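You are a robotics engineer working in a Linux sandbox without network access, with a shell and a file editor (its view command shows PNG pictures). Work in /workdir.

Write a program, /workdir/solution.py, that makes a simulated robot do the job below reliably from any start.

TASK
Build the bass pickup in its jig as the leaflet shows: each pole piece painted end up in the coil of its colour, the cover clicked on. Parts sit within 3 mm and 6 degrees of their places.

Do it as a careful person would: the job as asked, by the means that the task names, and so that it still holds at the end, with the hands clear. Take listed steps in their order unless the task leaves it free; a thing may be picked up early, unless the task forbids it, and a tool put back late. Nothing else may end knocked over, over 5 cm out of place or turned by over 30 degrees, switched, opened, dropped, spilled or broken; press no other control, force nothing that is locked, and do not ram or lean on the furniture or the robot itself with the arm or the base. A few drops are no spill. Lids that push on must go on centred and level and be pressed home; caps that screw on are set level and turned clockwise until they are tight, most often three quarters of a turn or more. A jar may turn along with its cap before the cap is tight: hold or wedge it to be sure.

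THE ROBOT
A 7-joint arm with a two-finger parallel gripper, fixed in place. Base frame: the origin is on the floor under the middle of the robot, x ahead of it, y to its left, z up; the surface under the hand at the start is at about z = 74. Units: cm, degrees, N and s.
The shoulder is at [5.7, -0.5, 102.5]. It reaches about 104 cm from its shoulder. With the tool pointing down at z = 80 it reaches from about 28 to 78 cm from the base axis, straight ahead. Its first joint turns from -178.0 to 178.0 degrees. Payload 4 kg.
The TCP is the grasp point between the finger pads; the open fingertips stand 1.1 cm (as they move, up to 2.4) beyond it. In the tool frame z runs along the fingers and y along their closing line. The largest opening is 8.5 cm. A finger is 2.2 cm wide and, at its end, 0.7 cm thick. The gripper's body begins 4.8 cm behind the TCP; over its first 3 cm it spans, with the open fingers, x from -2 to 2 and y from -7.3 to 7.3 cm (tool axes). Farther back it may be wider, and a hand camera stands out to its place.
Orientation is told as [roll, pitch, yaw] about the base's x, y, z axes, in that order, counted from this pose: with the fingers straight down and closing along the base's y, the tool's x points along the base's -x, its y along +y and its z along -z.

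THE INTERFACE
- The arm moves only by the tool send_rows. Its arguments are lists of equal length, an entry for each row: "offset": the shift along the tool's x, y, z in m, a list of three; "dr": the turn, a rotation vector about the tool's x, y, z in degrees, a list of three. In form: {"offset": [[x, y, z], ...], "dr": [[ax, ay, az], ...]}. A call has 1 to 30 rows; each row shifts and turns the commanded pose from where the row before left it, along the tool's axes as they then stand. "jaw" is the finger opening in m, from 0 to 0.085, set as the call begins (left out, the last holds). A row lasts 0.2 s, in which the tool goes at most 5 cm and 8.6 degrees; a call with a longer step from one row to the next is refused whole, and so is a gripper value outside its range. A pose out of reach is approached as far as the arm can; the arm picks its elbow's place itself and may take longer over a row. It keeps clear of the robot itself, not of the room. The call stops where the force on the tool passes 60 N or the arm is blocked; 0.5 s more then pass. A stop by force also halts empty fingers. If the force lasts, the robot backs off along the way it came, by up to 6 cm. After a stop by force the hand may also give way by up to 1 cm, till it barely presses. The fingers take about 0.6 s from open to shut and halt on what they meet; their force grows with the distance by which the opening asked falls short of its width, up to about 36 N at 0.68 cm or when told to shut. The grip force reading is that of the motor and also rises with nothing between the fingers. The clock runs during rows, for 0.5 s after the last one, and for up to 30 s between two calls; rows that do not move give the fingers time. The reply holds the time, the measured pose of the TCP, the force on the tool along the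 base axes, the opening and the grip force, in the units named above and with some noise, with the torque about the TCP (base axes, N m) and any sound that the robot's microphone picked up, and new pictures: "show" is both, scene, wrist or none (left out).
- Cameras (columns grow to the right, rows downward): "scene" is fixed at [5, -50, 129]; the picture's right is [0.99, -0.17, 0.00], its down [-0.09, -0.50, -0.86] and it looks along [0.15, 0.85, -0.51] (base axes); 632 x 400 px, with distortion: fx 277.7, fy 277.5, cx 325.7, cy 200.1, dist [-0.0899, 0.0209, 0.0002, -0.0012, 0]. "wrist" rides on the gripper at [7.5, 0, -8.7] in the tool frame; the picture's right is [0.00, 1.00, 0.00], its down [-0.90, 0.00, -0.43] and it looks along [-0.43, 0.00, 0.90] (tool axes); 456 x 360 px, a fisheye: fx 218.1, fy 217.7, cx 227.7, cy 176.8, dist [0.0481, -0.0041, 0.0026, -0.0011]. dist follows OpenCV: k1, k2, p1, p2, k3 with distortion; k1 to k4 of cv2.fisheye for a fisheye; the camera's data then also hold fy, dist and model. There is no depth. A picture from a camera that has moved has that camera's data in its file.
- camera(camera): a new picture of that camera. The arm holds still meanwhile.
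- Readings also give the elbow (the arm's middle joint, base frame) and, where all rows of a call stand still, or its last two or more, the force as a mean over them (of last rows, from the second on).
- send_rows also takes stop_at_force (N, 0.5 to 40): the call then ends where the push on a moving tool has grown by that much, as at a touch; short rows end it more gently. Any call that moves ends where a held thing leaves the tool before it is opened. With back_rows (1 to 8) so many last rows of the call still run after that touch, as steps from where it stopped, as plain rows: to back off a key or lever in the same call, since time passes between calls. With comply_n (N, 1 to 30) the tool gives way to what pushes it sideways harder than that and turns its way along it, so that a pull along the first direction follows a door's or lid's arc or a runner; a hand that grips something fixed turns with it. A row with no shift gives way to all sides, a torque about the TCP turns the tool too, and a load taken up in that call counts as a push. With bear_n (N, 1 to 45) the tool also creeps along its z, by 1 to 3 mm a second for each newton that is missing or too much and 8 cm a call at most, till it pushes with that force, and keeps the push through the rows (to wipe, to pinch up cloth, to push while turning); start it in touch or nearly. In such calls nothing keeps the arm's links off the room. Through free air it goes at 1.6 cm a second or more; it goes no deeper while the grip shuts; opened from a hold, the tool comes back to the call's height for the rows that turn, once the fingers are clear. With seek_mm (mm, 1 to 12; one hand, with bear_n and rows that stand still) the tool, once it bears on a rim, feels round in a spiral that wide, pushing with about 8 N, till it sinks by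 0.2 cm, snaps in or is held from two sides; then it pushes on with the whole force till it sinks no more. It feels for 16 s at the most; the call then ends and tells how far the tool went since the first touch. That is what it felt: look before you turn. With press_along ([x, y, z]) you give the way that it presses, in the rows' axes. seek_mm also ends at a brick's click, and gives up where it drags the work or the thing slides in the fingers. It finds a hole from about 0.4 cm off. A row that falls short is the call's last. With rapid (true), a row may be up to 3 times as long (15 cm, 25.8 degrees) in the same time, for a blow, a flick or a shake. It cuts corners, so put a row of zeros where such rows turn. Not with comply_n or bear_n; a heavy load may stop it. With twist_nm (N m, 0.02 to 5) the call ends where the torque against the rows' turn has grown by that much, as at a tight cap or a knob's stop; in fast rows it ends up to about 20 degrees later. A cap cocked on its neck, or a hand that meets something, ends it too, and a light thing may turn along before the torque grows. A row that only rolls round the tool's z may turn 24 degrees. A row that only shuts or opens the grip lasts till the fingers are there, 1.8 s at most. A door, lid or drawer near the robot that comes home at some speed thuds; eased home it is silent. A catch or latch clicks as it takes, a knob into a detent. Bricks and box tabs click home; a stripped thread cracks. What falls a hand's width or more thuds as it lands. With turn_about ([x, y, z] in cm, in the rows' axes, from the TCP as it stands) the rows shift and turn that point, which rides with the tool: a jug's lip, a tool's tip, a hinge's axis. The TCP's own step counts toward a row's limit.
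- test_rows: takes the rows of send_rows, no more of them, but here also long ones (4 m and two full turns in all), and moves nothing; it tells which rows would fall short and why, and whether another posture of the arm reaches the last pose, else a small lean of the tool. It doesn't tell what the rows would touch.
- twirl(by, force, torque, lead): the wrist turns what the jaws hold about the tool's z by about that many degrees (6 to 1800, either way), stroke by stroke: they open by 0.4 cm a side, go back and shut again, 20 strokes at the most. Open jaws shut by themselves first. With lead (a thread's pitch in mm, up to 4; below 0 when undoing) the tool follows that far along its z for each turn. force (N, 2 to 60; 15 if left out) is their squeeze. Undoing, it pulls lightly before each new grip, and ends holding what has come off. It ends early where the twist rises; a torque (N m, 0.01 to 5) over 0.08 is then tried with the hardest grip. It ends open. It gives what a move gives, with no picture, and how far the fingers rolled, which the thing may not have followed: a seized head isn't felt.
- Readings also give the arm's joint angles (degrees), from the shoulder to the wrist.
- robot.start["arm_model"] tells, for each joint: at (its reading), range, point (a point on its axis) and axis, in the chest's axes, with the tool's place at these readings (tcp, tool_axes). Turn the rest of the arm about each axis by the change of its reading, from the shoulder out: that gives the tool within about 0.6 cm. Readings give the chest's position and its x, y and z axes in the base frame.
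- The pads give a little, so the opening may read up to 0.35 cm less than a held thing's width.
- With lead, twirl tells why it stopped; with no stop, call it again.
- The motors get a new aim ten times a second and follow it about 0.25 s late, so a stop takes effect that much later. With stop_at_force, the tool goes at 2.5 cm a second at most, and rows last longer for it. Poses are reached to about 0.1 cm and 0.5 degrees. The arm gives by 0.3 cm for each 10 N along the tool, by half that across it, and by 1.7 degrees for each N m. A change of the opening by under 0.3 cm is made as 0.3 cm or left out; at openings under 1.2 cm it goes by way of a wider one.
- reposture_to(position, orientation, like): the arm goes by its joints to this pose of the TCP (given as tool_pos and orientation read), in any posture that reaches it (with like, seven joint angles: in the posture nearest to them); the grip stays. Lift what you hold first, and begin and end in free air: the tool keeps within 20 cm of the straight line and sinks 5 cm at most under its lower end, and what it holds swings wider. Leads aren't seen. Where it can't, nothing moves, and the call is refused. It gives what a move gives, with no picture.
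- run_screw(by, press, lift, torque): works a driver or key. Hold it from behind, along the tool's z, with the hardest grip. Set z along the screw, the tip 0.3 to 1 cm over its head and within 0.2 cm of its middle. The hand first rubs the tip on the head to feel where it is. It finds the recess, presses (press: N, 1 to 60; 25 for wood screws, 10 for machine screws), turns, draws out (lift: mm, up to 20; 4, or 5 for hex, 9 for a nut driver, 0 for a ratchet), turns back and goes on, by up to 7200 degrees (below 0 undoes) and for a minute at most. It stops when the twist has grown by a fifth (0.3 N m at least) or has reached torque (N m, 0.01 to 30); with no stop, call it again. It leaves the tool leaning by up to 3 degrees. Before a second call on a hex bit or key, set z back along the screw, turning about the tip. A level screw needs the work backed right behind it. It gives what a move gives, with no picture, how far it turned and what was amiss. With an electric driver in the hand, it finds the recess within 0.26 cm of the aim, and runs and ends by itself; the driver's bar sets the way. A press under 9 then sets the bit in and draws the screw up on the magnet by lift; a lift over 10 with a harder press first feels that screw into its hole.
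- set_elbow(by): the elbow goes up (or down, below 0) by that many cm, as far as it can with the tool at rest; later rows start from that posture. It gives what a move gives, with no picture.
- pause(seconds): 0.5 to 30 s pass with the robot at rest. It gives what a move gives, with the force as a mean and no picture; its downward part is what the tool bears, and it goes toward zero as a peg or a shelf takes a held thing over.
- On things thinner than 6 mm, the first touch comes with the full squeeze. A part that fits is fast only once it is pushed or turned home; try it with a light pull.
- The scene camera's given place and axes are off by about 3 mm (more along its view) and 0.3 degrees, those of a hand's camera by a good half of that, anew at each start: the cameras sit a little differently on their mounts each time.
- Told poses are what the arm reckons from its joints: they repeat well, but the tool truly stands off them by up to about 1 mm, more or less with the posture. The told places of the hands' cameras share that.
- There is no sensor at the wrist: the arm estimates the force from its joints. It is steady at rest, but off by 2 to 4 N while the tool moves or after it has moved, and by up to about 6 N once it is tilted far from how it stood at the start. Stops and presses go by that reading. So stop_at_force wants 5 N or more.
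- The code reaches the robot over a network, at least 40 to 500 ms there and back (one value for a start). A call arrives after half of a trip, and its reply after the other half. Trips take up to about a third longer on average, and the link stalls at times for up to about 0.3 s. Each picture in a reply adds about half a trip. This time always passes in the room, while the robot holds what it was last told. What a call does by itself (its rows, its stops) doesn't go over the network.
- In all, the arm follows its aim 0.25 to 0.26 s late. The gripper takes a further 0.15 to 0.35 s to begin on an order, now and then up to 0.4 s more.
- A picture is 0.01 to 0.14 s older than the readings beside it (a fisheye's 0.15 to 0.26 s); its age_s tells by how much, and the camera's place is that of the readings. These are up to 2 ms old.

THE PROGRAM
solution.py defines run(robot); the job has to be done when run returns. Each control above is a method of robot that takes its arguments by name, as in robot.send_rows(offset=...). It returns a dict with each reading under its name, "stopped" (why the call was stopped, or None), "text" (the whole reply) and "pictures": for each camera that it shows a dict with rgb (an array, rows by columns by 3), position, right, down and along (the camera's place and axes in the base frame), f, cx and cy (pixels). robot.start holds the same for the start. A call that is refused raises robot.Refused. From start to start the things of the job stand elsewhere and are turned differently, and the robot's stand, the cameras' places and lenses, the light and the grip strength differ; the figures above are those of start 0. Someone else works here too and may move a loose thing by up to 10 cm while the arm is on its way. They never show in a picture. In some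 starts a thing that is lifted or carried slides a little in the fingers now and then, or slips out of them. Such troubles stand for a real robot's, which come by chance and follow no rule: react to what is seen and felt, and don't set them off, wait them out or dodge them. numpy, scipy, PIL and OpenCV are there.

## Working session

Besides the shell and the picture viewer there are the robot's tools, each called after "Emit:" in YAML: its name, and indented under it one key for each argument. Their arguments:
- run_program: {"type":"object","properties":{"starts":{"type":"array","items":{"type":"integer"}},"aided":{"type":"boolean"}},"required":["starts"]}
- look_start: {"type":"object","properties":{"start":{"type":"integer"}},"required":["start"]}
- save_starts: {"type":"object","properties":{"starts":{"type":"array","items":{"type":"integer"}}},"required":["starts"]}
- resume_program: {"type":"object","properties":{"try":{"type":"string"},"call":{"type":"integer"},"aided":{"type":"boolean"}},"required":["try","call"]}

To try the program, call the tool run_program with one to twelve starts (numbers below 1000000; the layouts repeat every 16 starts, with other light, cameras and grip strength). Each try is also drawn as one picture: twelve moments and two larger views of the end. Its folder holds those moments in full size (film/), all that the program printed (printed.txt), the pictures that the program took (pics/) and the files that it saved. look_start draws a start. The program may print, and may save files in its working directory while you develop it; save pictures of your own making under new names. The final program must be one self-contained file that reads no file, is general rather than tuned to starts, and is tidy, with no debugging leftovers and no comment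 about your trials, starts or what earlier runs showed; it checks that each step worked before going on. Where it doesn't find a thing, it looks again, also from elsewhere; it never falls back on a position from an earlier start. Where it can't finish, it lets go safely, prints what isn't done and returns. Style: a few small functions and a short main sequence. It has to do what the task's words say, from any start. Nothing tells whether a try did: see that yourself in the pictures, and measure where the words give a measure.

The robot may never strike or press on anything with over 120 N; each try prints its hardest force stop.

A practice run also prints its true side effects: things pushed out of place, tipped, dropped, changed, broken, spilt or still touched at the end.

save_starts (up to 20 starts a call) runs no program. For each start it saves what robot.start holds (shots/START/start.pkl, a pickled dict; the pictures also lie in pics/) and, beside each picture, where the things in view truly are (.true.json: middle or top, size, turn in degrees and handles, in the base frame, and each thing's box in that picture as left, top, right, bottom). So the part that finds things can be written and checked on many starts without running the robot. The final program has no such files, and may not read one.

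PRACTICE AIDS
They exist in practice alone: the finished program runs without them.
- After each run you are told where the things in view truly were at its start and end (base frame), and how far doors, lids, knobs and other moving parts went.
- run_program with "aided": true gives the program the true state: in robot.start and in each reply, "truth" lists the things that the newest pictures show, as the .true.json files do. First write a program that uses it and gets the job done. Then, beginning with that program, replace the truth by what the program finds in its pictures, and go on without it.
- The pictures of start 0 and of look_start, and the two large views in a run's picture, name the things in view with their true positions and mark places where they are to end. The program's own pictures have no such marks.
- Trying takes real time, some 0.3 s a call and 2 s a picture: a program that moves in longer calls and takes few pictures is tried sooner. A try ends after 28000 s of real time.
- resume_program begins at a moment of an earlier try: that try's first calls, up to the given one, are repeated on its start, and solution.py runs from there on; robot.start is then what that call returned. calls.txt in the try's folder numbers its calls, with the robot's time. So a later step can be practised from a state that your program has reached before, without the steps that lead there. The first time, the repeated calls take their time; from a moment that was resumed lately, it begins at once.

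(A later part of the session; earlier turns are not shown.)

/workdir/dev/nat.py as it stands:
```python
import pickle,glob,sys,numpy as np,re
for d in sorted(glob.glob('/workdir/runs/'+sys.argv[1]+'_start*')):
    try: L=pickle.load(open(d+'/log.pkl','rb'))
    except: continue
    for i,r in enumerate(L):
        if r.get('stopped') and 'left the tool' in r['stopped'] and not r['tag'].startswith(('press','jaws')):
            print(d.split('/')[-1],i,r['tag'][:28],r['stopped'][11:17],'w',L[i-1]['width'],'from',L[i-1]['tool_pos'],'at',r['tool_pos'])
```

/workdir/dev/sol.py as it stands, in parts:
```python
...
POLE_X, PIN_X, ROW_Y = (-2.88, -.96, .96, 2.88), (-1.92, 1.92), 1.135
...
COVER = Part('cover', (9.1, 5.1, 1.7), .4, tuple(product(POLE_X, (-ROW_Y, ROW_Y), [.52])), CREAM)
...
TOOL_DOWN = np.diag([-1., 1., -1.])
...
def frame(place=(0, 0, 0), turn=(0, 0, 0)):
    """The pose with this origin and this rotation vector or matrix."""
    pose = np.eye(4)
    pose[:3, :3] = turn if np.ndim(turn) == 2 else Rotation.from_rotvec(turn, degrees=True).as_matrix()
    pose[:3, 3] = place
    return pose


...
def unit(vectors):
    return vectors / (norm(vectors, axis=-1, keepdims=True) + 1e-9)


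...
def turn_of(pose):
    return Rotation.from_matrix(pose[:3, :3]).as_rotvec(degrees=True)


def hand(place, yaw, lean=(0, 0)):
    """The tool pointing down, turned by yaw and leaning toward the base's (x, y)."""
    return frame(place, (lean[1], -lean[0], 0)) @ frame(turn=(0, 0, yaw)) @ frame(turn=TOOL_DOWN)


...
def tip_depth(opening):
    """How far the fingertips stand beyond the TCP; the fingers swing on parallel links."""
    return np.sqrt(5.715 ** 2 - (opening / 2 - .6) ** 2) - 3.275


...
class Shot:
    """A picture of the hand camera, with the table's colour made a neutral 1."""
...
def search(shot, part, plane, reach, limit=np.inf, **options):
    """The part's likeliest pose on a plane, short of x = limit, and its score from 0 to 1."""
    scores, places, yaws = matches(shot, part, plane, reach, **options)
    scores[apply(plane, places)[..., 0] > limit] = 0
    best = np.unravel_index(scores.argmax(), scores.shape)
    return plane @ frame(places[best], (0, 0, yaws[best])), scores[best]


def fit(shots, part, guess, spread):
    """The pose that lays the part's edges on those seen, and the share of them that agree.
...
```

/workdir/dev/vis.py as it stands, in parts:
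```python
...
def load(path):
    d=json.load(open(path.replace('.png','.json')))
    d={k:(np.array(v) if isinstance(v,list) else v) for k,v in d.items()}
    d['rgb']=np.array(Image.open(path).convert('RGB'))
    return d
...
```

Emit:
run_program:
  starts: [208,212,215,217,220]
  aided: true

```text
start 208: the program ran to its end; ended at 534 s after 242 calls; force stops 0; side effects: none; picture: runs/042_start208/film.png
truly, at the start (base frame, cm): red pickup coil middle [64.3, -24.6, 75.5], turned -80.0 degrees; red tipped pole piece middle [68.1, 20.1, 75.8], turned -90.0 degrees; red tipped pole piece middle [68.1, 8.1, 75.8], turned -90.0 degrees; red tipped pole piece middle [74.1, 16.1, 75.8], turned -90.0 degrees; red tipped pole piece middle [74.1, 12.1, 75.8], turned -90.0 degrees; blue pickup coil middle [69.5, -27.5, 75.5], turned -86.0 degrees; blue tipped pole piece middle [68.1, 16.1, 75.8], turned -90.0 degrees; blue tipped pole piece middle [68.1, 12.1, 75.8], turned -90.0 degrees; blue tipped pole piece middle [74.1, 20.1, 75.8], turned -90.0 degrees; blue tipped pole piece middle [74.1, 8.1, 75.8], turned -90.0 degrees; pickup cover middle [75.5, -23.1, 75.6], turned -84.0 degrees; coil board middle [71.0, -27.0, 74.4], turned -90.0 degrees; pickup base plate middle [71.0, -7.0, 77.2], turned -90.0 degrees; pickup jig middle [71.0, -7.0, 75.6], turned -90.0 degrees
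truly, at the end (base frame, cm): red pickup coil middle [69.9, -7.0, 77.6], turned -90.0 degrees; red tipped pole piece middle [69.8, -4.1, 77.9], turned -90.0 degrees; red tipped pole piece middle [69.8, -6.0, 77.9], turned -75.0 degrees; red tipped pole piece middle [69.8, -7.9, 77.9], turned -86.0 degrees; red tipped pole piece middle [69.8, -9.9, 77.9], turned -89.0 degrees; blue pickup coil middle [72.1, -7.0, 77.6], turned -90.0 degrees; blue tipped pole piece middle [72.1, -4.1, 77.9], turned -88.0 degrees; blue tipped pole piece middle [72.1, -6.0, 77.9], turned -89.0 degrees; blue tipped pole piece middle [72.1, -8.0, 77.9], turned -73.0 degrees; blue tipped pole piece middle [72.1, -9.8, 77.9], turned -89.0 degrees; pickup cover middle [71.0, -7.0, 77.8], turned -89.0 degrees; pickup base plate middle [71.0, -7.0, 77.2], turned -90.0 degrees; pickup jig middle [71.0, -7.0, 75.6], turned -90.0 degrees; pole rack middle [71.0, 14.1, 74.7], turned -90.0 degrees; pickup leaflet middle [96.7, -6.2, 87.3], turned -89.0 degrees; coil board middle [71.0, -27.0, 74.4], turned -90.0 degrees
seeks 3 sounds [(239, 'snap')] [(19, 'carry_in', 'the held thing left the tool'), (201, 'look', 'the held thing left the tool'), (229, 'press_cover', 'the held thing left the tool'), (234, 'press_cover', 'the held thing left the tool')] cpu 25

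start 212: the program ran to its end; ended at 419 s after 208 calls; force stops 0; side effects: none; picture: runs/042_start212/film.png
truly, at the start (base frame, cm): red pickup coil middle [58.7, -30.0, 75.5], turned 125.0 degrees; blue pickup coil middle [54.4, -19.8, 75.3], turned -175.0 degrees; pickup cover middle [71.3, -24.2, 75.6], turned 88.0 degrees; pickup base plate middle [66.0, -7.0, 77.2], turned -90.0 degrees; pickup jig middle [66.0, -7.0, 75.6], turned -90.0 degrees; coil board middle [66.0, -27.0, 74.4], turned -90.0 degrees
truly, at the end (base frame, cm): red pickup coil middle [64.8, -7.0, 77.6], turned 90.0 degrees; red tipped pole piece middle [64.8, -6.0, 77.9], turned -90.0 degrees; red tipped pole piece middle [64.8, -4.1, 77.9], turned -90.0 degrees; red tipped pole piece middle [64.8, -9.9, 77.9], turned -90.0 degrees; red tipped pole piece middle [64.8, -8.0, 77.9], turned -90.0 degrees; blue pickup coil middle [67.1, -7.0, 77.6], turned 90.0 degrees; blue tipped pole piece middle [67.1, -6.0, 77.9], turned -90.0 degrees; blue tipped pole piece middle [67.1, -4.1, 77.9], turned -89.0 degrees; blue tipped pole piece middle [67.1, -9.9, 77.9], turned -90.0 degrees; blue tipped pole piece middle [67.1, -8.0, 77.9], turned -90.0 degrees; pickup cover middle [65.9, -7.0, 77.8], turned 89.0 degrees; pickup base plate middle [65.9, -7.0, 77.2], turned -90.0 degrees; pickup jig middle [66.0, -7.0, 75.6], turned -90.0 degrees; pole rack middle [66.0, 14.0, 74.7], turned -90.0 degrees; pickup leaflet middle [89.6, -15.2, 87.3], turned -92.0 degrees; coil board middle [66.0, -27.0, 74.4], turned -90.0 degrees
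seeks 1 sounds [(205, 'snap')] [] cpu 18

start 215: the program ran to its end; ended at 570 s after 239 calls; force stops 0; side effects: none; picture: runs/042_start215/film.png
truly, at the start (base frame, cm): red pickup coil middle [53.5, -31.5, 75.5], turned -94.0 degrees; blue pickup coil middle [59.5, -32.5, 75.5], turned -86.0 degrees; blue tipped pole piece middle [58.0, 11.0, 75.8], turned -90.0 degrees; pickup cover middle [67.0, -32.0, 75.6], turned -95.0 degrees; coil board middle [61.0, -32.0, 74.4], turned -90.0 degrees
truly, at the end (base frame, cm): red pickup coil middle [59.9, -12.0, 77.6], turned -90.0 degrees; red tipped pole piece middle [59.9, -9.1, 77.9], turned -84.0 degrees; red tipped pole piece middle [59.9, -11.1, 77.9], turned -78.0 degrees; red tipped pole piece middle [59.9, -13.0, 77.9], turned -88.0 degrees; red tipped pole piece middle [59.9, -14.9, 77.9], turned -91.0 degrees; blue pickup coil middle [62.2, -12.1, 77.6], turned -90.0 degrees; blue tipped pole piece middle [62.2, -9.2, 77.9], turned -89.0 degrees; blue tipped pole piece middle [62.2, -11.1, 77.9], turned -90.0 degrees; blue tipped pole piece middle [62.2, -15.0, 77.9], turned -91.0 degrees; blue tipped pole piece middle [62.2, -13.1, 77.9], turned -89.0 degrees; pickup cover middle [61.0, -12.1, 77.8], turned -90.0 degrees; pickup base plate middle [61.0, -12.1, 77.2], turned -90.0 degrees; pickup jig middle [61.0, -12.0, 75.6], turned -90.0 degrees; pole rack middle [60.9, 9.0, 74.7], turned -90.0 degrees; pickup leaflet middle [84.8, -19.6, 87.3], turned -87.0 degrees; coil board middle [61.0, -32.0, 74.4], turned -90.0 degrees
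seeks 2 sounds [(236, 'snap')] [(21, 'look', 'the held thing left the tool')] cpu 30

start 217: the program ran to its end; ended at 392 s after 206 calls; force stops 0; side effects: none; picture: runs/042_start217/film.png
truly, at the start (base frame, cm): red pickup coil middle [54.2, -22.8, 75.5], turned 26.0 degrees; red tipped pole piece middle [58.0, 25.0, 75.8], turned -90.0 degrees; red tipped pole piece middle [58.0, 13.0, 75.8], turned -90.0 degrees; red tipped pole piece middle [64.0, 21.0, 75.8], turned -90.0 degrees; red tipped pole piece middle [64.0, 17.0, 75.8], turned -90.0 degrees; blue pickup coil middle [60.9, -13.7, 75.2], turned -10.0 degrees; blue tipped pole piece middle [58.0, 21.0, 75.8], turned -90.0 degrees; blue tipped pole piece middle [58.0, 17.0, 75.8], turned -90.0 degrees; blue tipped pole piece middle [64.0, 25.0, 75.8], turned -90.0 degrees; blue tipped pole piece middle [64.0, 13.0, 75.8], turned -90.0 degrees; pickup cover middle [67.1, -24.9, 75.6], turned -49.0 degrees; coil board middle [61.0, -22.0, 74.4], turned -90.0 degrees; pickup base plate middle [61.0, -2.0, 77.2], turned -90.0 degrees; pickup jig middle [61.0, -2.0, 75.6], turned -90.0 degrees; pickup leaflet middle [85.3, -7.9, 87.3], turned -84.0 degrees
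truly, at the end (base frame, cm): red pickup coil middle [59.9, -2.0, 77.6], turned -90.0 degrees; red tipped pole piece middle [59.9, -1.0, 77.9], turned -91.0 degrees; red tipped pole piece middle [59.9, 0.9, 77.9], turned -91.0 degrees; red tipped pole piece middle [59.9, -4.9, 77.9], turned -87.0 degrees; red tipped pole piece middle [59.9, -3.0, 77.9], turned -88.0 degrees; blue pickup coil middle [62.2, -2.0, 77.6], turned -90.0 degrees; blue tipped pole piece middle [62.3, 0.9, 77.9], turned -90.0 degrees; blue tipped pole piece middle [62.2, -1.0, 77.9], turned -76.0 degrees; blue tipped pole piece middle [62.2, -4.9, 77.9], turned -90.0 degrees; blue tipped pole piece middle [62.2, -2.9, 77.9], turned -90.0 degrees; pickup cover middle [61.0, -2.0, 77.8], turned -90.0 degrees; pickup base plate middle [61.0, -2.0, 77.2], turned -90.0 degrees; pickup jig middle [61.0, -2.0, 75.6], turned -90.0 degrees; pole rack middle [60.9, 19.0, 74.7], turned -90.0 degrees; pickup leaflet middle [85.3, -7.9, 87.3], turned -84.0 degrees; coil board middle [61.0, -22.0, 74.4], turned -90.0 degrees
seeks 1 sounds [(203, 'snap')] [] cpu 18

start 220: the program ran to its end; ended at 470 s after 219 calls; force stops 0; side effects: none; picture: runs/042_start220/film.png
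truly, at the start (base frame, cm): red pickup coil middle [63.5, -26.5, 75.5], turned -94.0 degrees; red tipped pole piece middle [68.0, 20.0, 75.8], turned -90.0 degrees; red tipped pole piece middle [68.0, 8.0, 75.8], turned -90.0 degrees; red tipped pole piece middle [74.0, 16.0, 75.8], turned -90.0 degrees; blue pickup coil middle [69.5, -27.5, 75.5], turned -86.0 degrees; blue tipped pole piece middle [68.0, 16.0, 75.8], turned -90.0 degrees; blue tipped pole piece middle [68.0, 12.0, 75.8], turned -90.0 degrees; blue tipped pole piece middle [74.0, 20.0, 75.8], turned -90.0 degrees; pickup cover middle [79.8, -25.2, 75.6], turned 95.0 degrees; pickup base plate middle [71.0, -7.0, 77.2], turned -90.0 degrees; pickup jig middle [71.0, -7.0, 75.6], turned -90.0 degrees; pole rack middle [71.0, 14.0, 74.7], turned -90.0 degrees
truly, at the end (base frame, cm): red pickup coil middle [69.9, -6.9, 77.6], turned -90.0 degrees; red tipped pole piece middle [69.9, -4.0, 77.9], turned -92.0 degrees; red tipped pole piece middle [69.9, -6.0, 77.9], turned -89.0 degrees; red tipped pole piece middle [69.9, -7.9, 77.9], turned -90.0 degrees; red tipped pole piece middle [69.9, -9.8, 77.9], turned -91.0 degrees; blue pickup coil middle [72.2, -6.9, 77.6], turned -89.0 degrees; blue tipped pole piece middle [72.2, -4.0, 77.9], turned -90.0 degrees; blue tipped pole piece middle [72.2, -6.0, 77.9], turned -90.0 degrees; blue tipped pole piece middle [72.2, -7.9, 77.9], turned -91.0 degrees; blue tipped pole piece middle [72.3, -9.8, 77.9], turned -90.0 degrees; pickup cover middle [71.0, -7.0, 77.8], turned 90.0 degrees; pickup base plate middle [71.0, -7.0, 77.2], turned -90.0 degrees; pickup jig middle [71.0, -7.0, 75.6], turned -90.0 degrees; pole rack middle [70.9, 14.0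, 74.7], turned -90.0 degrees; pickup leaflet middle [96.1, -9.5, 87.3], turned -90.0 degrees; coil board middle [71.0, -27.0, 74.4], turned -90.0 degrees
seeks 5 sounds [(216, 'snap')] [(184, 'drag', 'the force on the tool change')] cpu 30
```

```bash
cd /workdir && cp dev/sol.py solution.py && cmp solution.py runs/041_start217/solution.py && echo same; cd dev; python nat.py 042; cd ..; sed -n 30,72p runs/041_start217/calls.txt | awk '{printf "%s:%s(%.1f) ", $1,$2,$2-p; p=$2}'; echo; ls runs/041_start217/pics | grep wrist.png | sed -n 16,32p | tr '\n' ' '; echo; sed -n 26,80p runs/041_start220/calls.txt | awk '{printf "%s:%s(%.1f) ", $1,$2,$2-p; p=$2}'; echo;  ls runs/041_start220/pics | grep wrist.png | sed -n 16,33p | tr '\n' ' '; echo; python dev/brief.py 042_start217 0 50
```

```text
same
042_start208 19 carry_in<mount_coil<build row 3: w 2.07 from [69.37, -27.5, 78.17] at [69.42, -27.45, 80.68]
042_start208 201 look<carry_in<mount_cover row 1: w 5.13 from [75.05, -22.19, 80.26] at [75.06, -22.15, 83.3]
042_start215 21 look<carry_in<mount_coil row 6: w 2.09 from [59.38, -32.45, 83.19] at [62.13, -11.89, 83.3]
30:75.0(75.0) 31:75.8(0.8) 32:77.1(1.3) 33:80.8(3.7) 34:83.2(2.4) 35:84.8(1.6) 36:87.4(2.6) 37:88.6(1.2) 38:91.1(2.5) 39:92.9(1.8) 40:95.2(2.3) 41:96.0(0.8) 42:96.7(0.7) 43:98.5(1.8) 44:101.4(2.9) 45:103.0(1.6) 46:105.8(2.8) 47:107.4(1.6) 48:110.0(2.6) 49:111.7(1.7) 50:113.0(1.3) 51:114.8(1.8) 52:115.7(0.9) 53:116.5(0.8) 54:118.2(1.7) 55:120.6(2.4) 56:122.2(1.6) 57:125.0(2.8) 58:126.6(1.6) 59:129.1(2.5) 60:130.8(1.7) 61:132.1(1.3) 62:132.9(0.8) 63:136.8(3.9) 64:138.0(1.2) 65:139.2(1.2) 66:142.1(2.9) 67:143.9(1.8) 68:144.8(0.9) 69:145.6(0.8) 70:146.9(1.3) 71:150.8(3.9) 72:152.4(1.6) 
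042_wrist.png 043_wrist.png 045_wrist.png 046_wrist.png 049_wrist.png 056_wrist.png 058_wrist.png 059_wrist.png 062_wrist.png 070_wrist.png 072_wrist.png 073_wrist.png 076_wrist.png 083_wrist.png 090_wrist.png 092_wrist.png 093_wrist.png 
26:76.2(76.2) 27:77.0(0.8) 28:78.5(1.5) 29:82.3(3.8) 30:84.8(2.5) 31:86.5(1.7) 32:91.7(5.2) 33:92.9(1.2) 34:95.7(2.8) 35:97.5(1.8) 36:98.8(1.3) 37:99.8(1.0) 38:101.0(1.2) 39:103.0(2.0) 40:104.2(1.2) 41:108.1(3.9) 42:110.4(2.3) 43:111.7(1.3) 44:112.7(1.0) 45:113.9(1.2) 46:115.1(1.2) 47:117.5(2.4) 48:120.9(3.4) 49:122.7(1.8) 50:125.3(2.6) 51:127.1(1.8) 52:128.4(1.3) 53:129.2(0.8) 54:130.0(0.8) 55:131.2(1.2) 56:133.2(2.0) 57:134.4(1.2) 58:138.2(3.8) 59:140.2(2.0) 60:141.4(1.2) 61:142.3(0.9) 62:143.5(1.2) 63:144.8(1.3) 64:147.0(2.2) 65:150.6(3.6) 66:152.4(1.8) 67:155.1(2.7) 68:157.0(1.9) 69:158.2(1.2) 70:159.0(0.8) 71:160.9(1.9) 72:162.1(1.2) 73:163.5(1.4) 74:166.6(3.1) 75:168.2(1.6) 76:169.4(1.2) 77:170.3(0.9) 78:171.7(1.4) 79:175.7(4.0) 80:177.4(1.7) 
039_wrist.png 041_wrist.png 042_wrist.png 044_wrist.png 047_wrist.png 053_wrist.png 057_wrist.png 060_wrist.png 063_wrist.png 067_wrist.png 074_wrist.png 078_wrist.png 081_wrist.png 084_wrist.png 088_wrist.png 095_wrist.png 102_wrist.png 103_wrist.png 
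10 look<view<measure_rack 61.04 17.24 83.38 w 8.51   | measure_rack pole rack -> (61.01 19.01 75.50 yaw 89.9 tilt 0.0) [red coil [54.2, -22.8, 75.5] 26 t0] [redP [64.0, 17.0, 75.8] -90 t0] [blue coil [60.9, -13.7, 75.2] -10 t17] [blueP [64.0, 13.0, 75.8] -90 t0] [cover [67.1, -24.9, 75.6] -49 t0] [base plate [61.0, -2.0, 77.2] -90 t0]
17 look<view<measure_loose 55.34 -17.34 82.96 w 8.51   | measure_coil blue coil -> (60.92 -13.46 75.95 yaw 170.1 tilt 15.6) ; best_grip  -> -2.47 (60.91 -12.97 77.70 yaw -9.9 tilt 15.6) 2.82
22 jaws<close_on<pick_loose 60.97 -12.98 77.64 w 2.07   | close_on  -> True ; pick_loose blue coil -> (-0.05 -0.00 1.79 yaw -180.0 tilt 0.0)
28 insert<carry_in<mount_co 62.11 -2.07 80.5 w 2.07   | insert  -> True [blue coil [62.1, -2.0, 77.9] -90 t1]
29 jaws<let_go<carry_in 62.11 -2.07 80.5 w 3.05   |  [blue coil [62.1, -2.0, 77.6] -90 t0]
32 look<view<inspect 62.12 3.49 83.88 w 8.51   | inspect blue coil -> True
35 look<view<measure_loose 47.47 -19.18 83.41 w 8.51   | measure_coil red coil -> (54.22 -22.79 76.32 yaw -154.1 tilt 1.3) ; best_grip  -> -3.87 (54.18 -22.76 78.19 yaw 25.9 tilt 1.3) 3.32
39 jaws<close_on<pick_loose 54.27 -22.71 78.16 w 2.07   | close_on  -> True ; pick_loose red coil -> (-0.05 0.00 1.80 yaw 180.0 tilt 0.1)
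45 insert<carry_in<mount_co 59.94 -2.07 80.78 w 2.07   | insert  -> True [red coil [59.8, -1.9, 78.0] -90 t3]
46 jaws<let_go<carry_in 59.94 -2.07 80.8 w 3.05   |  [red coil [59.8, -1.9, 77.6] -90 t0]
49 look<view<inspect 59.83 3.53 83.81 w 8.51   | inspect red coil -> True
```

```bash
cd /workdir && cat > solution.py <<'E'
def run(robot):
    print(robot.start['text'][:700])
    for t in robot.start.get('truth', []):
        if 'red pickup coil' in t['name']:
            print(t)
E
python - <<'E'
import pickle
L=pickle.load(open('/workdir/runs/042_start217/log.pkl','rb'))
ts=[l.split() for l in open('/workdir/runs/042_start217/calls.txt')]
for i in range(27,48): print(i, L[i]['tag'][:34], ts[i-1][1], round(float(ts[i-1][1])-float(ts[i-2][1]),1), L[i].get('width'))
E
```

```text
27 insert<carry_in<mount_coil 69.1 1.2 2.07
28 insert<carry_in<mount_coil 73.1 4.0 2.07
29 jaws<let_go<carry_in 74.8 1.7 3.05
30 let_go<carry_in<mount_coil 75.8 1.0 3.05
31 look<view<inspect 76.5 0.7 3.05
32 look<view<inspect 78.0 1.5 8.51
33 look<view<measure_loose 81.7 3.7 8.51
34 look<view<measure_loose 84.3 2.6 8.51
35 look<view<measure_loose 85.9 1.6 8.51
36 look<pick_loose<mount_coil 89.3 3.4 8.51
37 look<pick_loose<mount_coil 90.9 1.6 3.36
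38 close_on<pick_loose<mount_coil 93.5 2.6 3.36
39 jaws<close_on<pick_loose 95.3 1.8 2.07
40 carry_in<mount_coil<build 96.4 1.1 2.07
41 look<carry_in<mount_coil 97.2 0.8 2.07
42 look<carry_in<mount_coil 101.1 3.9 2.07
43 look<carry_in<mount_coil 102.3 1.2 2.07
44 insert<carry_in<mount_coil 103.6 1.3 2.07
45 insert<carry_in<mount_coil 107.0 3.4 2.07
46 jaws<let_go<carry_in 108.7 1.7 3.05
47 let_go<carry_in<mount_coil 109.9 1.2 3.05
```

Emit:
resume_program:
  try: "041_start217"
  call: 41
  aided: true

```text
start 217: the program ran to its end; ended at 96 s after 0 calls; force stops 0; side effects: none; picture: runs/043_start217/film.png
truly, at the start (base frame, cm): red pickup coil middle [54.2, -22.8, 75.5], turned 26.0 degrees; red tipped pole piece middle [58.0, 25.0, 75.8], turned -90.0 degrees; red tipped pole piece middle [58.0, 13.0, 75.8], turned -90.0 degrees; red tipped pole piece middle [64.0, 21.0, 75.8], turned -90.0 degrees; red tipped pole piece middle [64.0, 17.0, 75.8], turned -90.0 degrees; blue pickup coil middle [60.9, -13.7, 75.2], turned -10.0 degrees; blue tipped pole piece middle [58.0, 21.0, 75.8], turned -90.0 degrees; blue tipped pole piece middle [58.0, 17.0, 75.8], turned -90.0 degrees; blue tipped pole piece middle [64.0, 25.0, 75.8], turned -90.0 degrees; blue tipped pole piece middle [64.0, 13.0, 75.8], turned -90.0 degrees; pickup cover middle [67.1, -24.9, 75.6], turned -49.0 degrees; coil board middle [61.0, -22.0, 74.4], turned -90.0 degrees; pickup base plate middle [61.0, -2.0, 77.2], turned -90.0 degrees; pickup jig middle [61.0, -2.0, 75.6], turned -90.0 degrees; pickup leaflet middle [85.3, -7.9, 87.3], turned -84.0 degrees
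truly, at the end (base frame, cm): red pickup coil middle [55.2, -24.7, 75.5], turned 26.0 degrees; blue pickup coil middle [62.2, -2.0, 77.6], turned -90.0 degrees; pickup cover middle [67.1, -24.9, 75.6], turned -49.0 degrees; coil board middle [61.0, -22.0, 74.4], turned -90.0 degrees; pickup base plate middle [61.0, -2.0, 77.2], turned -90.0 degrees; pickup jig middle [61.0, -2.0, 75.6], turned -90.0 degrees; pickup leaflet middle [85.3, -7.9, 87.3], turned -84.0 degrees; pole rack middle [61.0, 19.0, 74.7], turned -90.0 degrees
time: 96.0
tool_pos: [54.15, -22.73, 80.77]
orientation: [1.0, 0.5, -154.0]
ft_force: [0.1, -0.5, 0.4]
moment: [0.09, -0.08, 0.11]
width: 3.39
finger_force: 0.1
joint angles: [-30.7, 44.6, -9.1, 87.6, 9.0, 47.4, 44.1]
elbow: [31.09, -15.49, 132.5]
joints allow a turn about the tool's z of: [270.0, -170.0]
chest position: [0.0, -0.0, 102.47]
chest axes: [[1.0, 0.0, 0.0], [0.0, 1.0, 0.0], [0.0, 0.0, 1.0]]
{'name': 'red pickup coil', 'centre': [55.2, -24.7, 75.5], 'size': [8.2, 2.1, 1.4], 'yaw': 26.0, 'tilt': 0, 'foot_top_z': [74.8, 76.2]}
```

Emit:
resume_program:
  try: "041_start217"
  call: 50
  aided: true

```text
start 217: the program ran to its end; ended at 113 s after 0 calls; force stops 0; side effects: wj coil red is still touched; picture: runs/044_start217/film.png
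truly, at the start (base frame, cm): red pickup coil middle [54.2, -22.8, 75.5], turned 26.0 degrees; red tipped pole piece middle [58.0, 25.0, 75.8], turned -90.0 degrees; red tipped pole piece middle [58.0, 13.0, 75.8], turned -90.0 degrees; red tipped pole piece middle [64.0, 21.0, 75.8], turned -90.0 degrees; red tipped pole piece middle [64.0, 17.0, 75.8], turned -90.0 degrees; blue pickup coil middle [60.9, -13.7, 75.2], turned -10.0 degrees; blue tipped pole piece middle [58.0, 21.0, 75.8], turned -90.0 degrees; blue tipped pole piece middle [58.0, 17.0, 75.8], turned -90.0 degrees; blue tipped pole piece middle [64.0, 25.0, 75.8], turned -90.0 degrees; blue tipped pole piece middle [64.0, 13.0, 75.8], turned -90.0 degrees; pickup cover middle [67.1, -24.9, 75.6], turned -49.0 degrees; coil board middle [61.0, -22.0, 74.4], turned -90.0 degrees; pickup base plate middle [61.0, -2.0, 77.2], turned -90.0 degrees; pickup jig middle [61.0, -2.0, 75.6], turned -90.0 degrees; pickup leaflet middle [85.3, -7.9, 87.3], turned -84.0 degrees
truly, at the end (base frame, cm): red pickup coil middle [55.1, -24.6, 78.0], turned 26.0 degrees; blue pickup coil middle [62.2, -2.0, 77.6], turned -90.0 degrees; pickup cover middle [67.1, -24.9, 75.6], turned -49.0 degrees; coil board middle [61.0, -22.0, 74.4], turned -90.0 degrees; pickup base plate middle [61.0, -2.0, 77.2], turned -90.0 degrees; pickup jig middle [61.0, -2.0, 75.6], turned -90.0 degrees; pickup leaflet middle [85.3, -7.9, 87.3], turned -84.0 degrees; pole rack middle [61.0, 19.0, 74.7], turned -90.0 degrees
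time: 112.9
tool_pos: [55.13, -24.52, 80.83]
orientation: [1.8, 0.8, -154.1]
ft_force: [0.2, -0.4, -0.8]
moment: [0.14, -0.07, 0.25]
width: 2.13
finger_force: 40.6
joint angles: [-31.5, 45.8, -8.8, 84.8, 9.2, 48.1, 45.3]
elbow: [31.39, -16.19, 131.9]
joints allow a turn about the tool's z of: [270.0, -160.0]
chest position: [0.0, -0.0, 102.47]
chest axes: [[1.0, 0.0, 0.0], [0.0, 1.0, 0.0], [0.0, 0.0, 1.0]]
{'name': 'red pickup coil', 'centre': [55.1, -24.6, 78.0], 'size': [8.2, 2.1, 1.4], 'yaw': 26.0, 'tilt': 1, 'foot_top_z': [77.3, 78.7]}
```

Emit:
resume_program:
  try: "041_start217"
  call: 52
  aided: true

```text
start 217: the program ran to its end; ended at 115 s after 0 calls; force stops 0; side effects: wj coil red is still touched; picture: runs/045_start217/film.png
truly, at the start (base frame, cm): red pickup coil middle [54.2, -22.8, 75.5], turned 26.0 degrees; red tipped pole piece middle [58.0, 25.0, 75.8], turned -90.0 degrees; red tipped pole piece middle [58.0, 13.0, 75.8], turned -90.0 degrees; red tipped pole piece middle [64.0, 21.0, 75.8], turned -90.0 degrees; red tipped pole piece middle [64.0, 17.0, 75.8], turned -90.0 degrees; blue pickup coil middle [60.9, -13.7, 75.2], turned -10.0 degrees; blue tipped pole piece middle [58.0, 21.0, 75.8], turned -90.0 degrees; blue tipped pole piece middle [58.0, 17.0, 75.8], turned -90.0 degrees; blue tipped pole piece middle [64.0, 25.0, 75.8], turned -90.0 degrees; blue tipped pole piece middle [64.0, 13.0, 75.8], turned -90.0 degrees; pickup cover middle [67.1, -24.9, 75.6], turned -49.0 degrees; coil board middle [61.0, -22.0, 74.4], turned -90.0 degrees; pickup base plate middle [61.0, -2.0, 77.2], turned -90.0 degrees; pickup jig middle [61.0, -2.0, 75.6], turned -90.0 degrees; pickup leaflet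 middle [85.3, -7.9, 87.3], turned -84.0 degrees
truly, at the end (base frame, cm): red pickup coil middle [55.0, -24.6, 80.0], turned 26.0 degrees; blue pickup coil middle [62.2, -2.0, 77.6], turned -90.0 degrees; pickup cover middle [67.1, -24.9, 75.6], turned -49.0 degrees; coil board middle [61.0, -22.0, 74.4], turned -90.0 degrees; pickup base plate middle [61.0, -2.0, 77.2], turned -90.0 degrees; pickup jig middle [61.0, -2.0, 75.6], turned -90.0 degrees; pickup leaflet middle [85.3, -7.9, 87.3], turned -84.0 degrees; pole rack middle [61.0, 19.0, 74.7], turned -90.0 degrees
time: 115.2
tool_pos: [55.01, -24.48, 82.79]
orientation: [1.8, 0.8, -154.1]
ft_force: [-0.7, 0.8, -1.9]
moment: [-0.11, -0.41, 0.02]
width: 2.13
finger_force: 40.6
joint angles: [-31.7, 44.0, -9.1, 84.2, 8.9, 50.6, 45.5]
elbow: [30.49, -15.79, 132.8]
joints allow a turn about the tool's z of: [270.0, -160.0]
chest position: [0.0, -0.0, 102.47]
chest axes: [[1.0, 0.0, 0.0], [0.0, 1.0, 0.0], [0.0, 0.0, 1.0]]
{'name': 'red pickup coil', 'centre': [55.0, -24.6, 80.0], 'size': [8.2, 2.1, 1.4], 'yaw': 26.0, 'tilt': 1, 'foot_top_z': [79.3, 80.7]}
```

```bash
cd /workdir && cp dev/sol.py solution.py && python - <<'E'
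import glob,json,cv2,numpy as np
def pics(k): return sorted(glob.glob(glob.glob(f'/workdir/runs/04[01]_start{k}')[-1]+'/pics/*_wrist.png'))
rows=[]
for k,idx in ((212,range(-8,0)),(215,range(-8,0)),(216,(15,21,43,63,64,65,69,70)),(208,(29,30,31,32,33,34,41,51))):
    ps=pics(k); t=[]
    for i in idx:
        j=json.load(open(ps[i][:-3]+'json'))
        im=cv2.resize(cv2.imread(ps[i])[:300,48:408],(240,200),interpolation=cv2.INTER_AREA)
        cv2.putText(im,f"{k}/{i} "+' '.join(f'{x:.0f}' for x in j['position']),(3,14),0,.45,(0,255,255),1); t.append(im)
    rows.append(np.hstack(t))
cv2.imwrite('/tmp/a.png',np.vstack(rows))
# leaflet, flattened from the first overview pictures
t=[]
for k in range(208,224):
    ps=pics(k); best=None
    for p in ps[:4]:
        j=json.load(open(p[:-3]+'json'))
        if abs(j['position'][1])<3 and j['along'][2]<-.95: best=p
    im=cv2.imread(best)[0:130,40:420]; im=cv2.resize(im,None,fx=1.25,fy=1.25,interpolation=cv2.INTER_CUBIC)
    cv2.putText(im,str(k),(3,14),0,.45,(0,255,255),1); t.append(im)
cv2.imwrite('/tmp/b.png',np.vstack([np.hstack(t[i:i+4]) for i in range(0,16,4)]))
E
```

```text
(no output)
```

View /tmp/a.png

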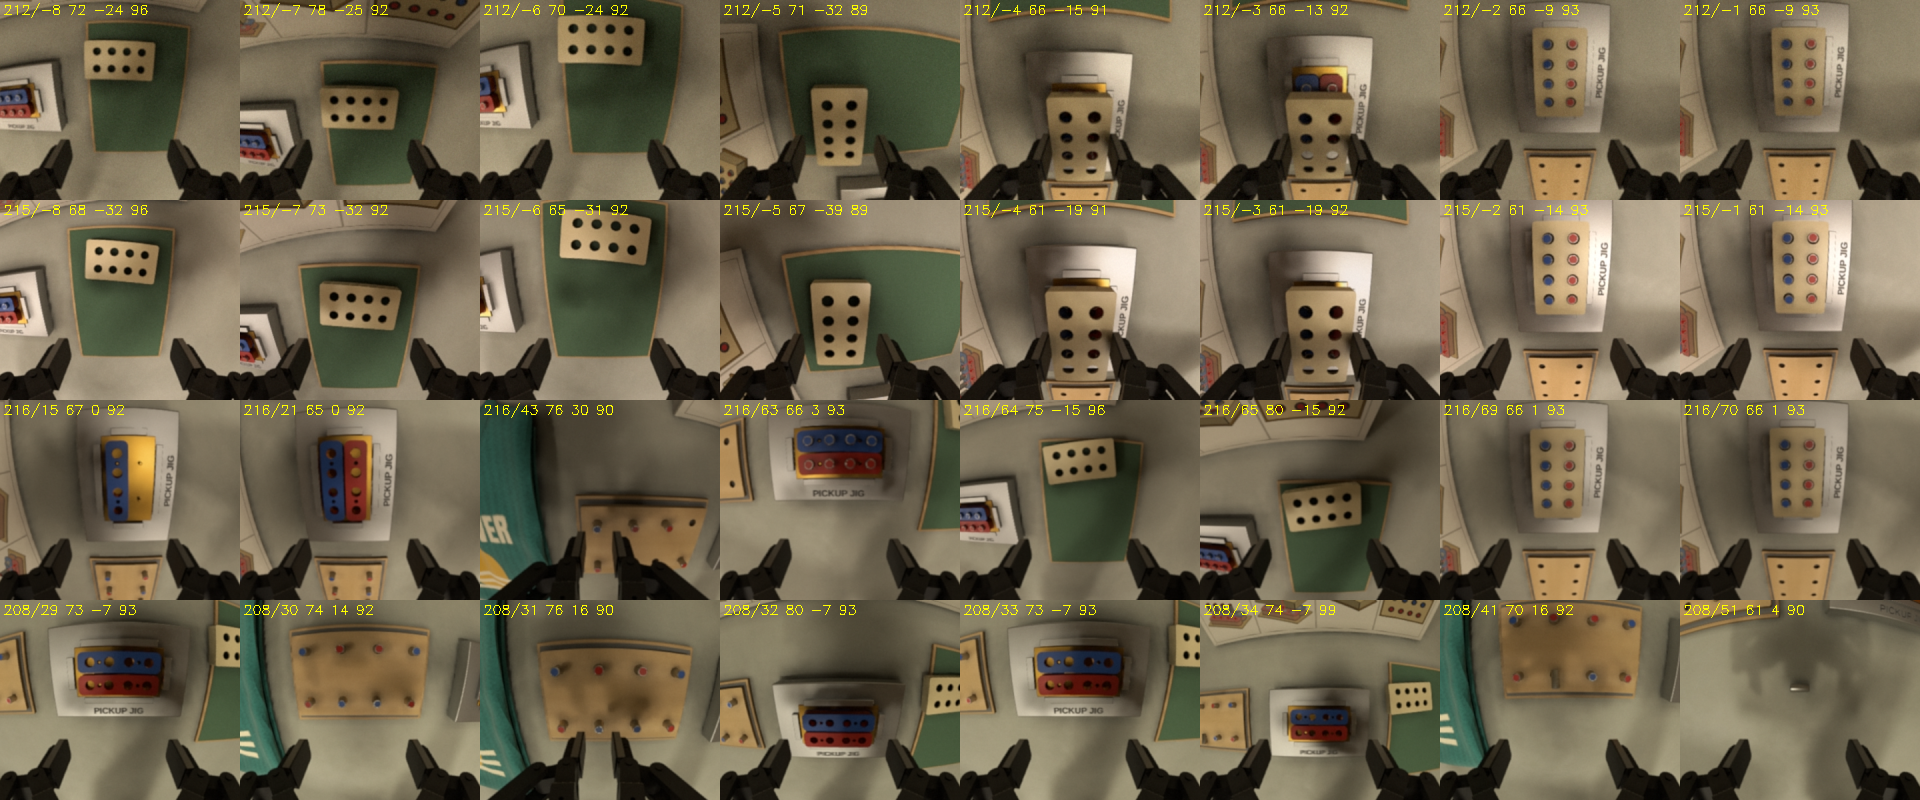

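View /tmp/b.png

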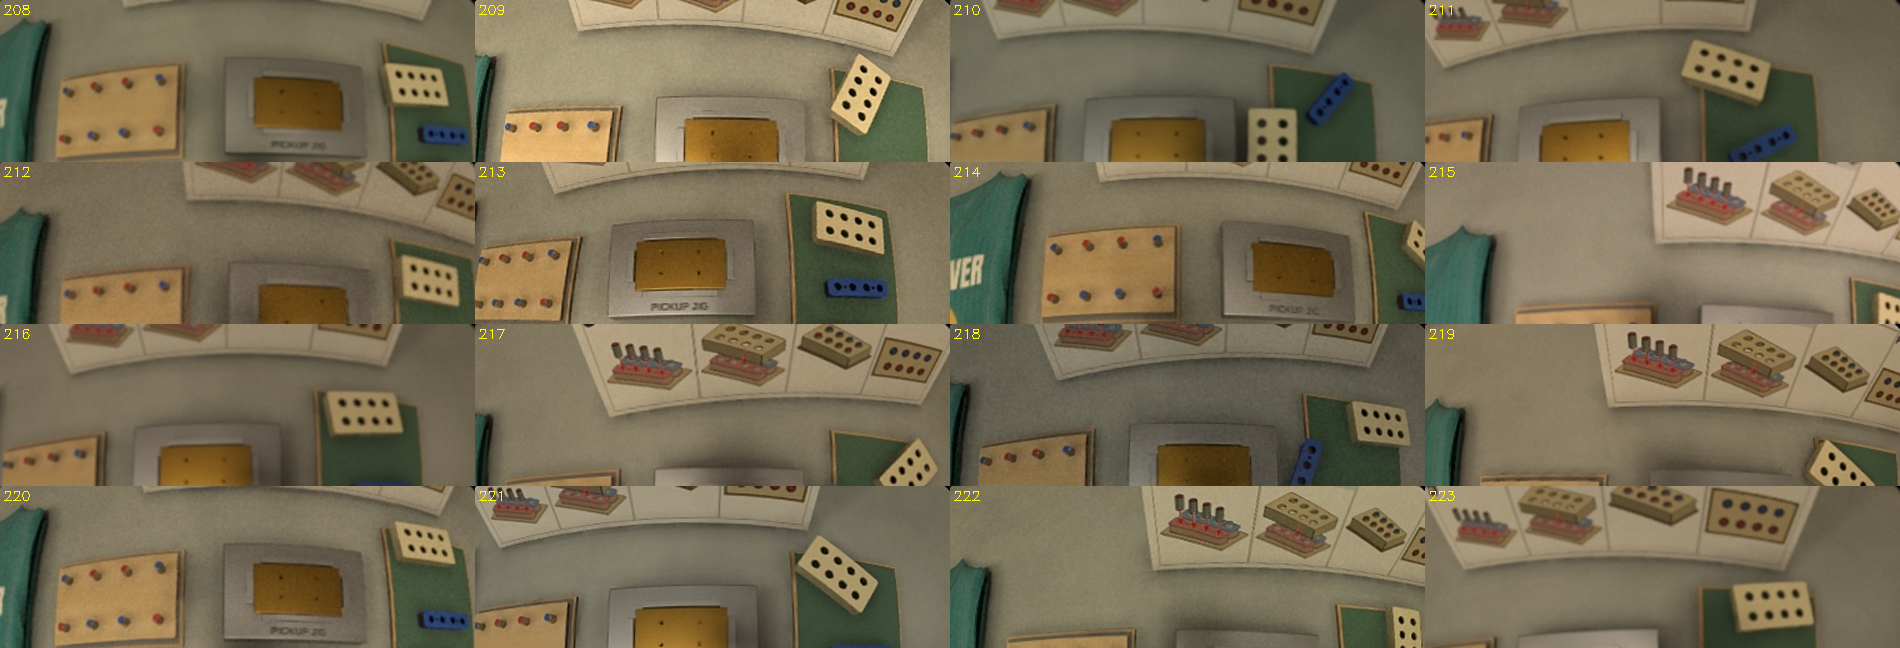

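```bash
cd /workdir/dev && cat > cov.py <<'E'
import glob,json,cv2,numpy as np,sys
from sol import *
def shot(p,white,width):
    j=json.load(open(p[:-3]+'json')); j['rgb']=cv2.imread(p)[...,::-1]
    for k in ('position','right','down','along'): j[k]=np.array(j[k])
    cam=frame(j['position'],np.column_stack([j[k] for k in ('right','down','along')]))
    mnt=frame((7.5,0,-8.7),np.column_stack([(0,1,0),unit(np.array((-.9,0,-.43))),unit(np.array((-.43,0,.9)))]))
    tool=cam@inv(mnt)
    R=Rotation.from_matrix(tool[:3,:3]@TOOL_DOWN).as_euler('xyz',degrees=True)
    return Shot({'pictures':{'wrist':j},'tool_pos':tool[:3,3],'orientation':R,'width':width},white,np.eye(4))
def show(p): return np.round(p[:3,3],2).tolist(), np.round(turn_of(p@frame(turn=(0,180,0))),1).tolist()
if __name__=='__main__':
  for k,idx in ((212,(-4,-3)),(215,(-4,-3)),(213,(-3,))):
    ps=sorted(glob.glob(f'/workdir/runs/040_start{k}/pics/*_wrist.png'))
    white=np.median(cv2.imread(ps[0])[40:300,60:400,::-1],axis=(0,1))
    for i in idx:
        s=shot(ps[i],white,5.1)
        held=inv(frame((0,0,-.9))@hand((0,0,tip_depth(5.1)),0))
        g=s.tool@held
        sr,sc=search(s,COVER,g,1.5,yaws=[0])
        print(k,i,'tool',np.round(s.tool[:3,3],2),'nominal',show(held),'search',show(inv(s.tool)@sr),round(float(sc),2))
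        for name,gg in (('held',g),('search',sr)):
            p,sh=fit([s],COVER,gg,(.4,.2,.4,6,6,2)); print('   ',name,show(inv(s.tool)@p),round(sh,3))
            for x in (0,*PIN_X):
                q,sh=fit([s],COVER,p@frame((x,0,0)),(.4,.2,.4,6,6,2)); print('        ',x,show(inv(s.tool)@q),round(sh,3))
E
python cov.py
```

```text
212 -4 tool [65.89 -7.35 82.56] nominal ([-0.0, 0.0, 1.2], [0.0, -0.0, 0.0]) search ([-0.1, 0.1, 1.2], [-0.0, -0.0, -0.0]) 0.58
    held ([-0.4, -0.03, 1.71], [-0.0, -5.6, -0.0]) 0.582
         0 ([-0.4, -0.03, 1.72], [-0.0, -5.7, -0.1]) 0.573
         -1.92 ([1.59, -0.03, 1.73], [0.4, -2.0, 0.0]) 0.567
         1.92 ([-2.36, -0.02, 1.71], [0.0, -2.8, -0.2]) 0.458
    search ([-0.4, -0.03, 1.71], [-0.0, -5.6, -0.0]) 0.586
         0 ([-0.4, -0.03, 1.72], [-0.0, -5.7, -0.1]) 0.573
         -1.92 ([1.59, -0.03, 1.73], [0.4, -2.0, 0.0]) 0.567
         1.92 ([-2.36, -0.02, 1.71], [0.0, -2.8, -0.2]) 0.458
212 -3 tool [66.05 -5.51 82.66] nominal ([-0.0, 0.0, 1.2], [0.0, -0.0, 0.0]) search ([-0.1, 0.1, 1.2], [0.0, -0.0, -0.0]) 0.51
    held ([-0.26, -0.02, 1.5], [-0.1, 3.9, 0.3]) 0.749
         0 ([-0.26, -0.02, 1.5], [-0.1, 3.9, 0.3]) 0.749
         -1.92 ([1.68, -0.01, 1.34], [0.5, 4.0, 1.0]) 0.483
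         1.92 ([-2.23, -0.03, 1.66], [-0.3, 3.1, 0.1]) 0.517
    search ([-0.26, -0.02, 1.5], [-0.1, 3.9, 0.3]) 0.749
         0 ([-0.26, -0.02, 1.5], [-0.1, 3.9, 0.3]) 0.749
         -1.92 ([1.68, -0.01, 1.34], [0.5, 4.0, 1.0]) 0.483
         1.92 ([-2.23, -0.03, 1.66], [-0.3, 3.1, 0.1]) 0.517
215 -4 tool [ 61.01 -11.89  82.53] nominal ([-0.0, 0.0, 1.2], [0.0, -0.0, 0.0]) search ([0.3, 0.1, 1.2], [0.0, -0.0, 0.0]) 0.63
    held ([0.25, 0.04, 1.15], [0.4, -4.8, 0.4]) 0.646
         0 ([0.25, 0.04, 1.15], [0.5, -4.8, 0.4]) 0.646
         -1.92 ([2.28, 0.06, 1.09], [-0.1, -0.9, 0.2]) 0.608
         1.92 ([-1.61, 0.04, 1.07], [-0.0, -1.6, 0.2]) 0.527
    search ([0.35, 0.05, 1.07], [-0.3, 0.1, 0.2]) 0.878
         0 ([0.35, 0.05, 1.07], [-0.3, 0.1, 0.2]) 0.878
         -1.92 ([2.28, 0.06, 1.08], [-0.1, -0.9, 0.2]) 0.608
         1.92 ([-1.61, 0.04, 1.07], [-0.0, -1.6, 0.2]) 0.523
215 -3 tool [ 61.   -11.86  82.76] nominal ([-0.0, 0.0, 1.2], [0.0, -0.0, 0.0]) search ([0.3, 0.1, 1.2], [-0.0, -0.0, 0.0]) 0.57
    held ([0.35, 0.05, 1.07], [-0.2, -2.4, 0.1]) 0.861
         0 ([0.35, 0.05, 1.07], [-0.2, -2.4, 0.1]) 0.861
         -1.92 ([2.28, 0.06, 1.17], [0.2, -3.6, 0.2]) 0.582
         1.92 ([-1.57, 0.05, 0.98], [-0.3, -3.2, 0.1]) 0.563
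    search ([0.35, 0.05, 1.07], [-0.2, -2.4, 0.1]) 0.861
         0 ([0.35, 0.05, 1.07], [-0.2, -2.4, 0.1]) 0.861
         -1.92 ([2.28, 0.06, 1.17], [0.2, -3.6, 0.2]) 0.582
         1.92 ([-1.57, 0.05, 0.98], [-0.3, -3.2, 0.1]) 0.563
213 -3 tool [70.94  3.97 82.38] nominal ([-0.0, 0.0, 1.2], [0.0, -0.0, 0.0]) search ([0.7, -0.3, 1.2], [-0.0, -0.0, -0.0]) 0.46
    held ([0.26, -0.06, 0.94], [-5.4, -2.0, -1.2]) 0.283
         0 ([0.1, -0.14, 1.19], [-6.4, -3.6, -2.1]) 0.342
         -1.92 ([2.17, -0.04, 1.0], [-0.5, -3.7, -1.1]) 0.278
         1.92 ([-1.27, 0.06, 0.45], [-3.9, -1.0, -0.2]) 0.237
    search ([0.94, -0.13, 1.17], [-3.5, -0.2, -0.1]) 0.727
         0 ([0.94, -0.13, 1.17], [-3.5, -0.2, -0.1]) 0.727
         -1.92 ([2.86, -0.13, 1.2], [-3.7, -1.5, -0.2]) 0.651
         1.92 ([-0.99, -0.13, 1.15], [-3.7, -1.1, -0.1]) 0.546
```

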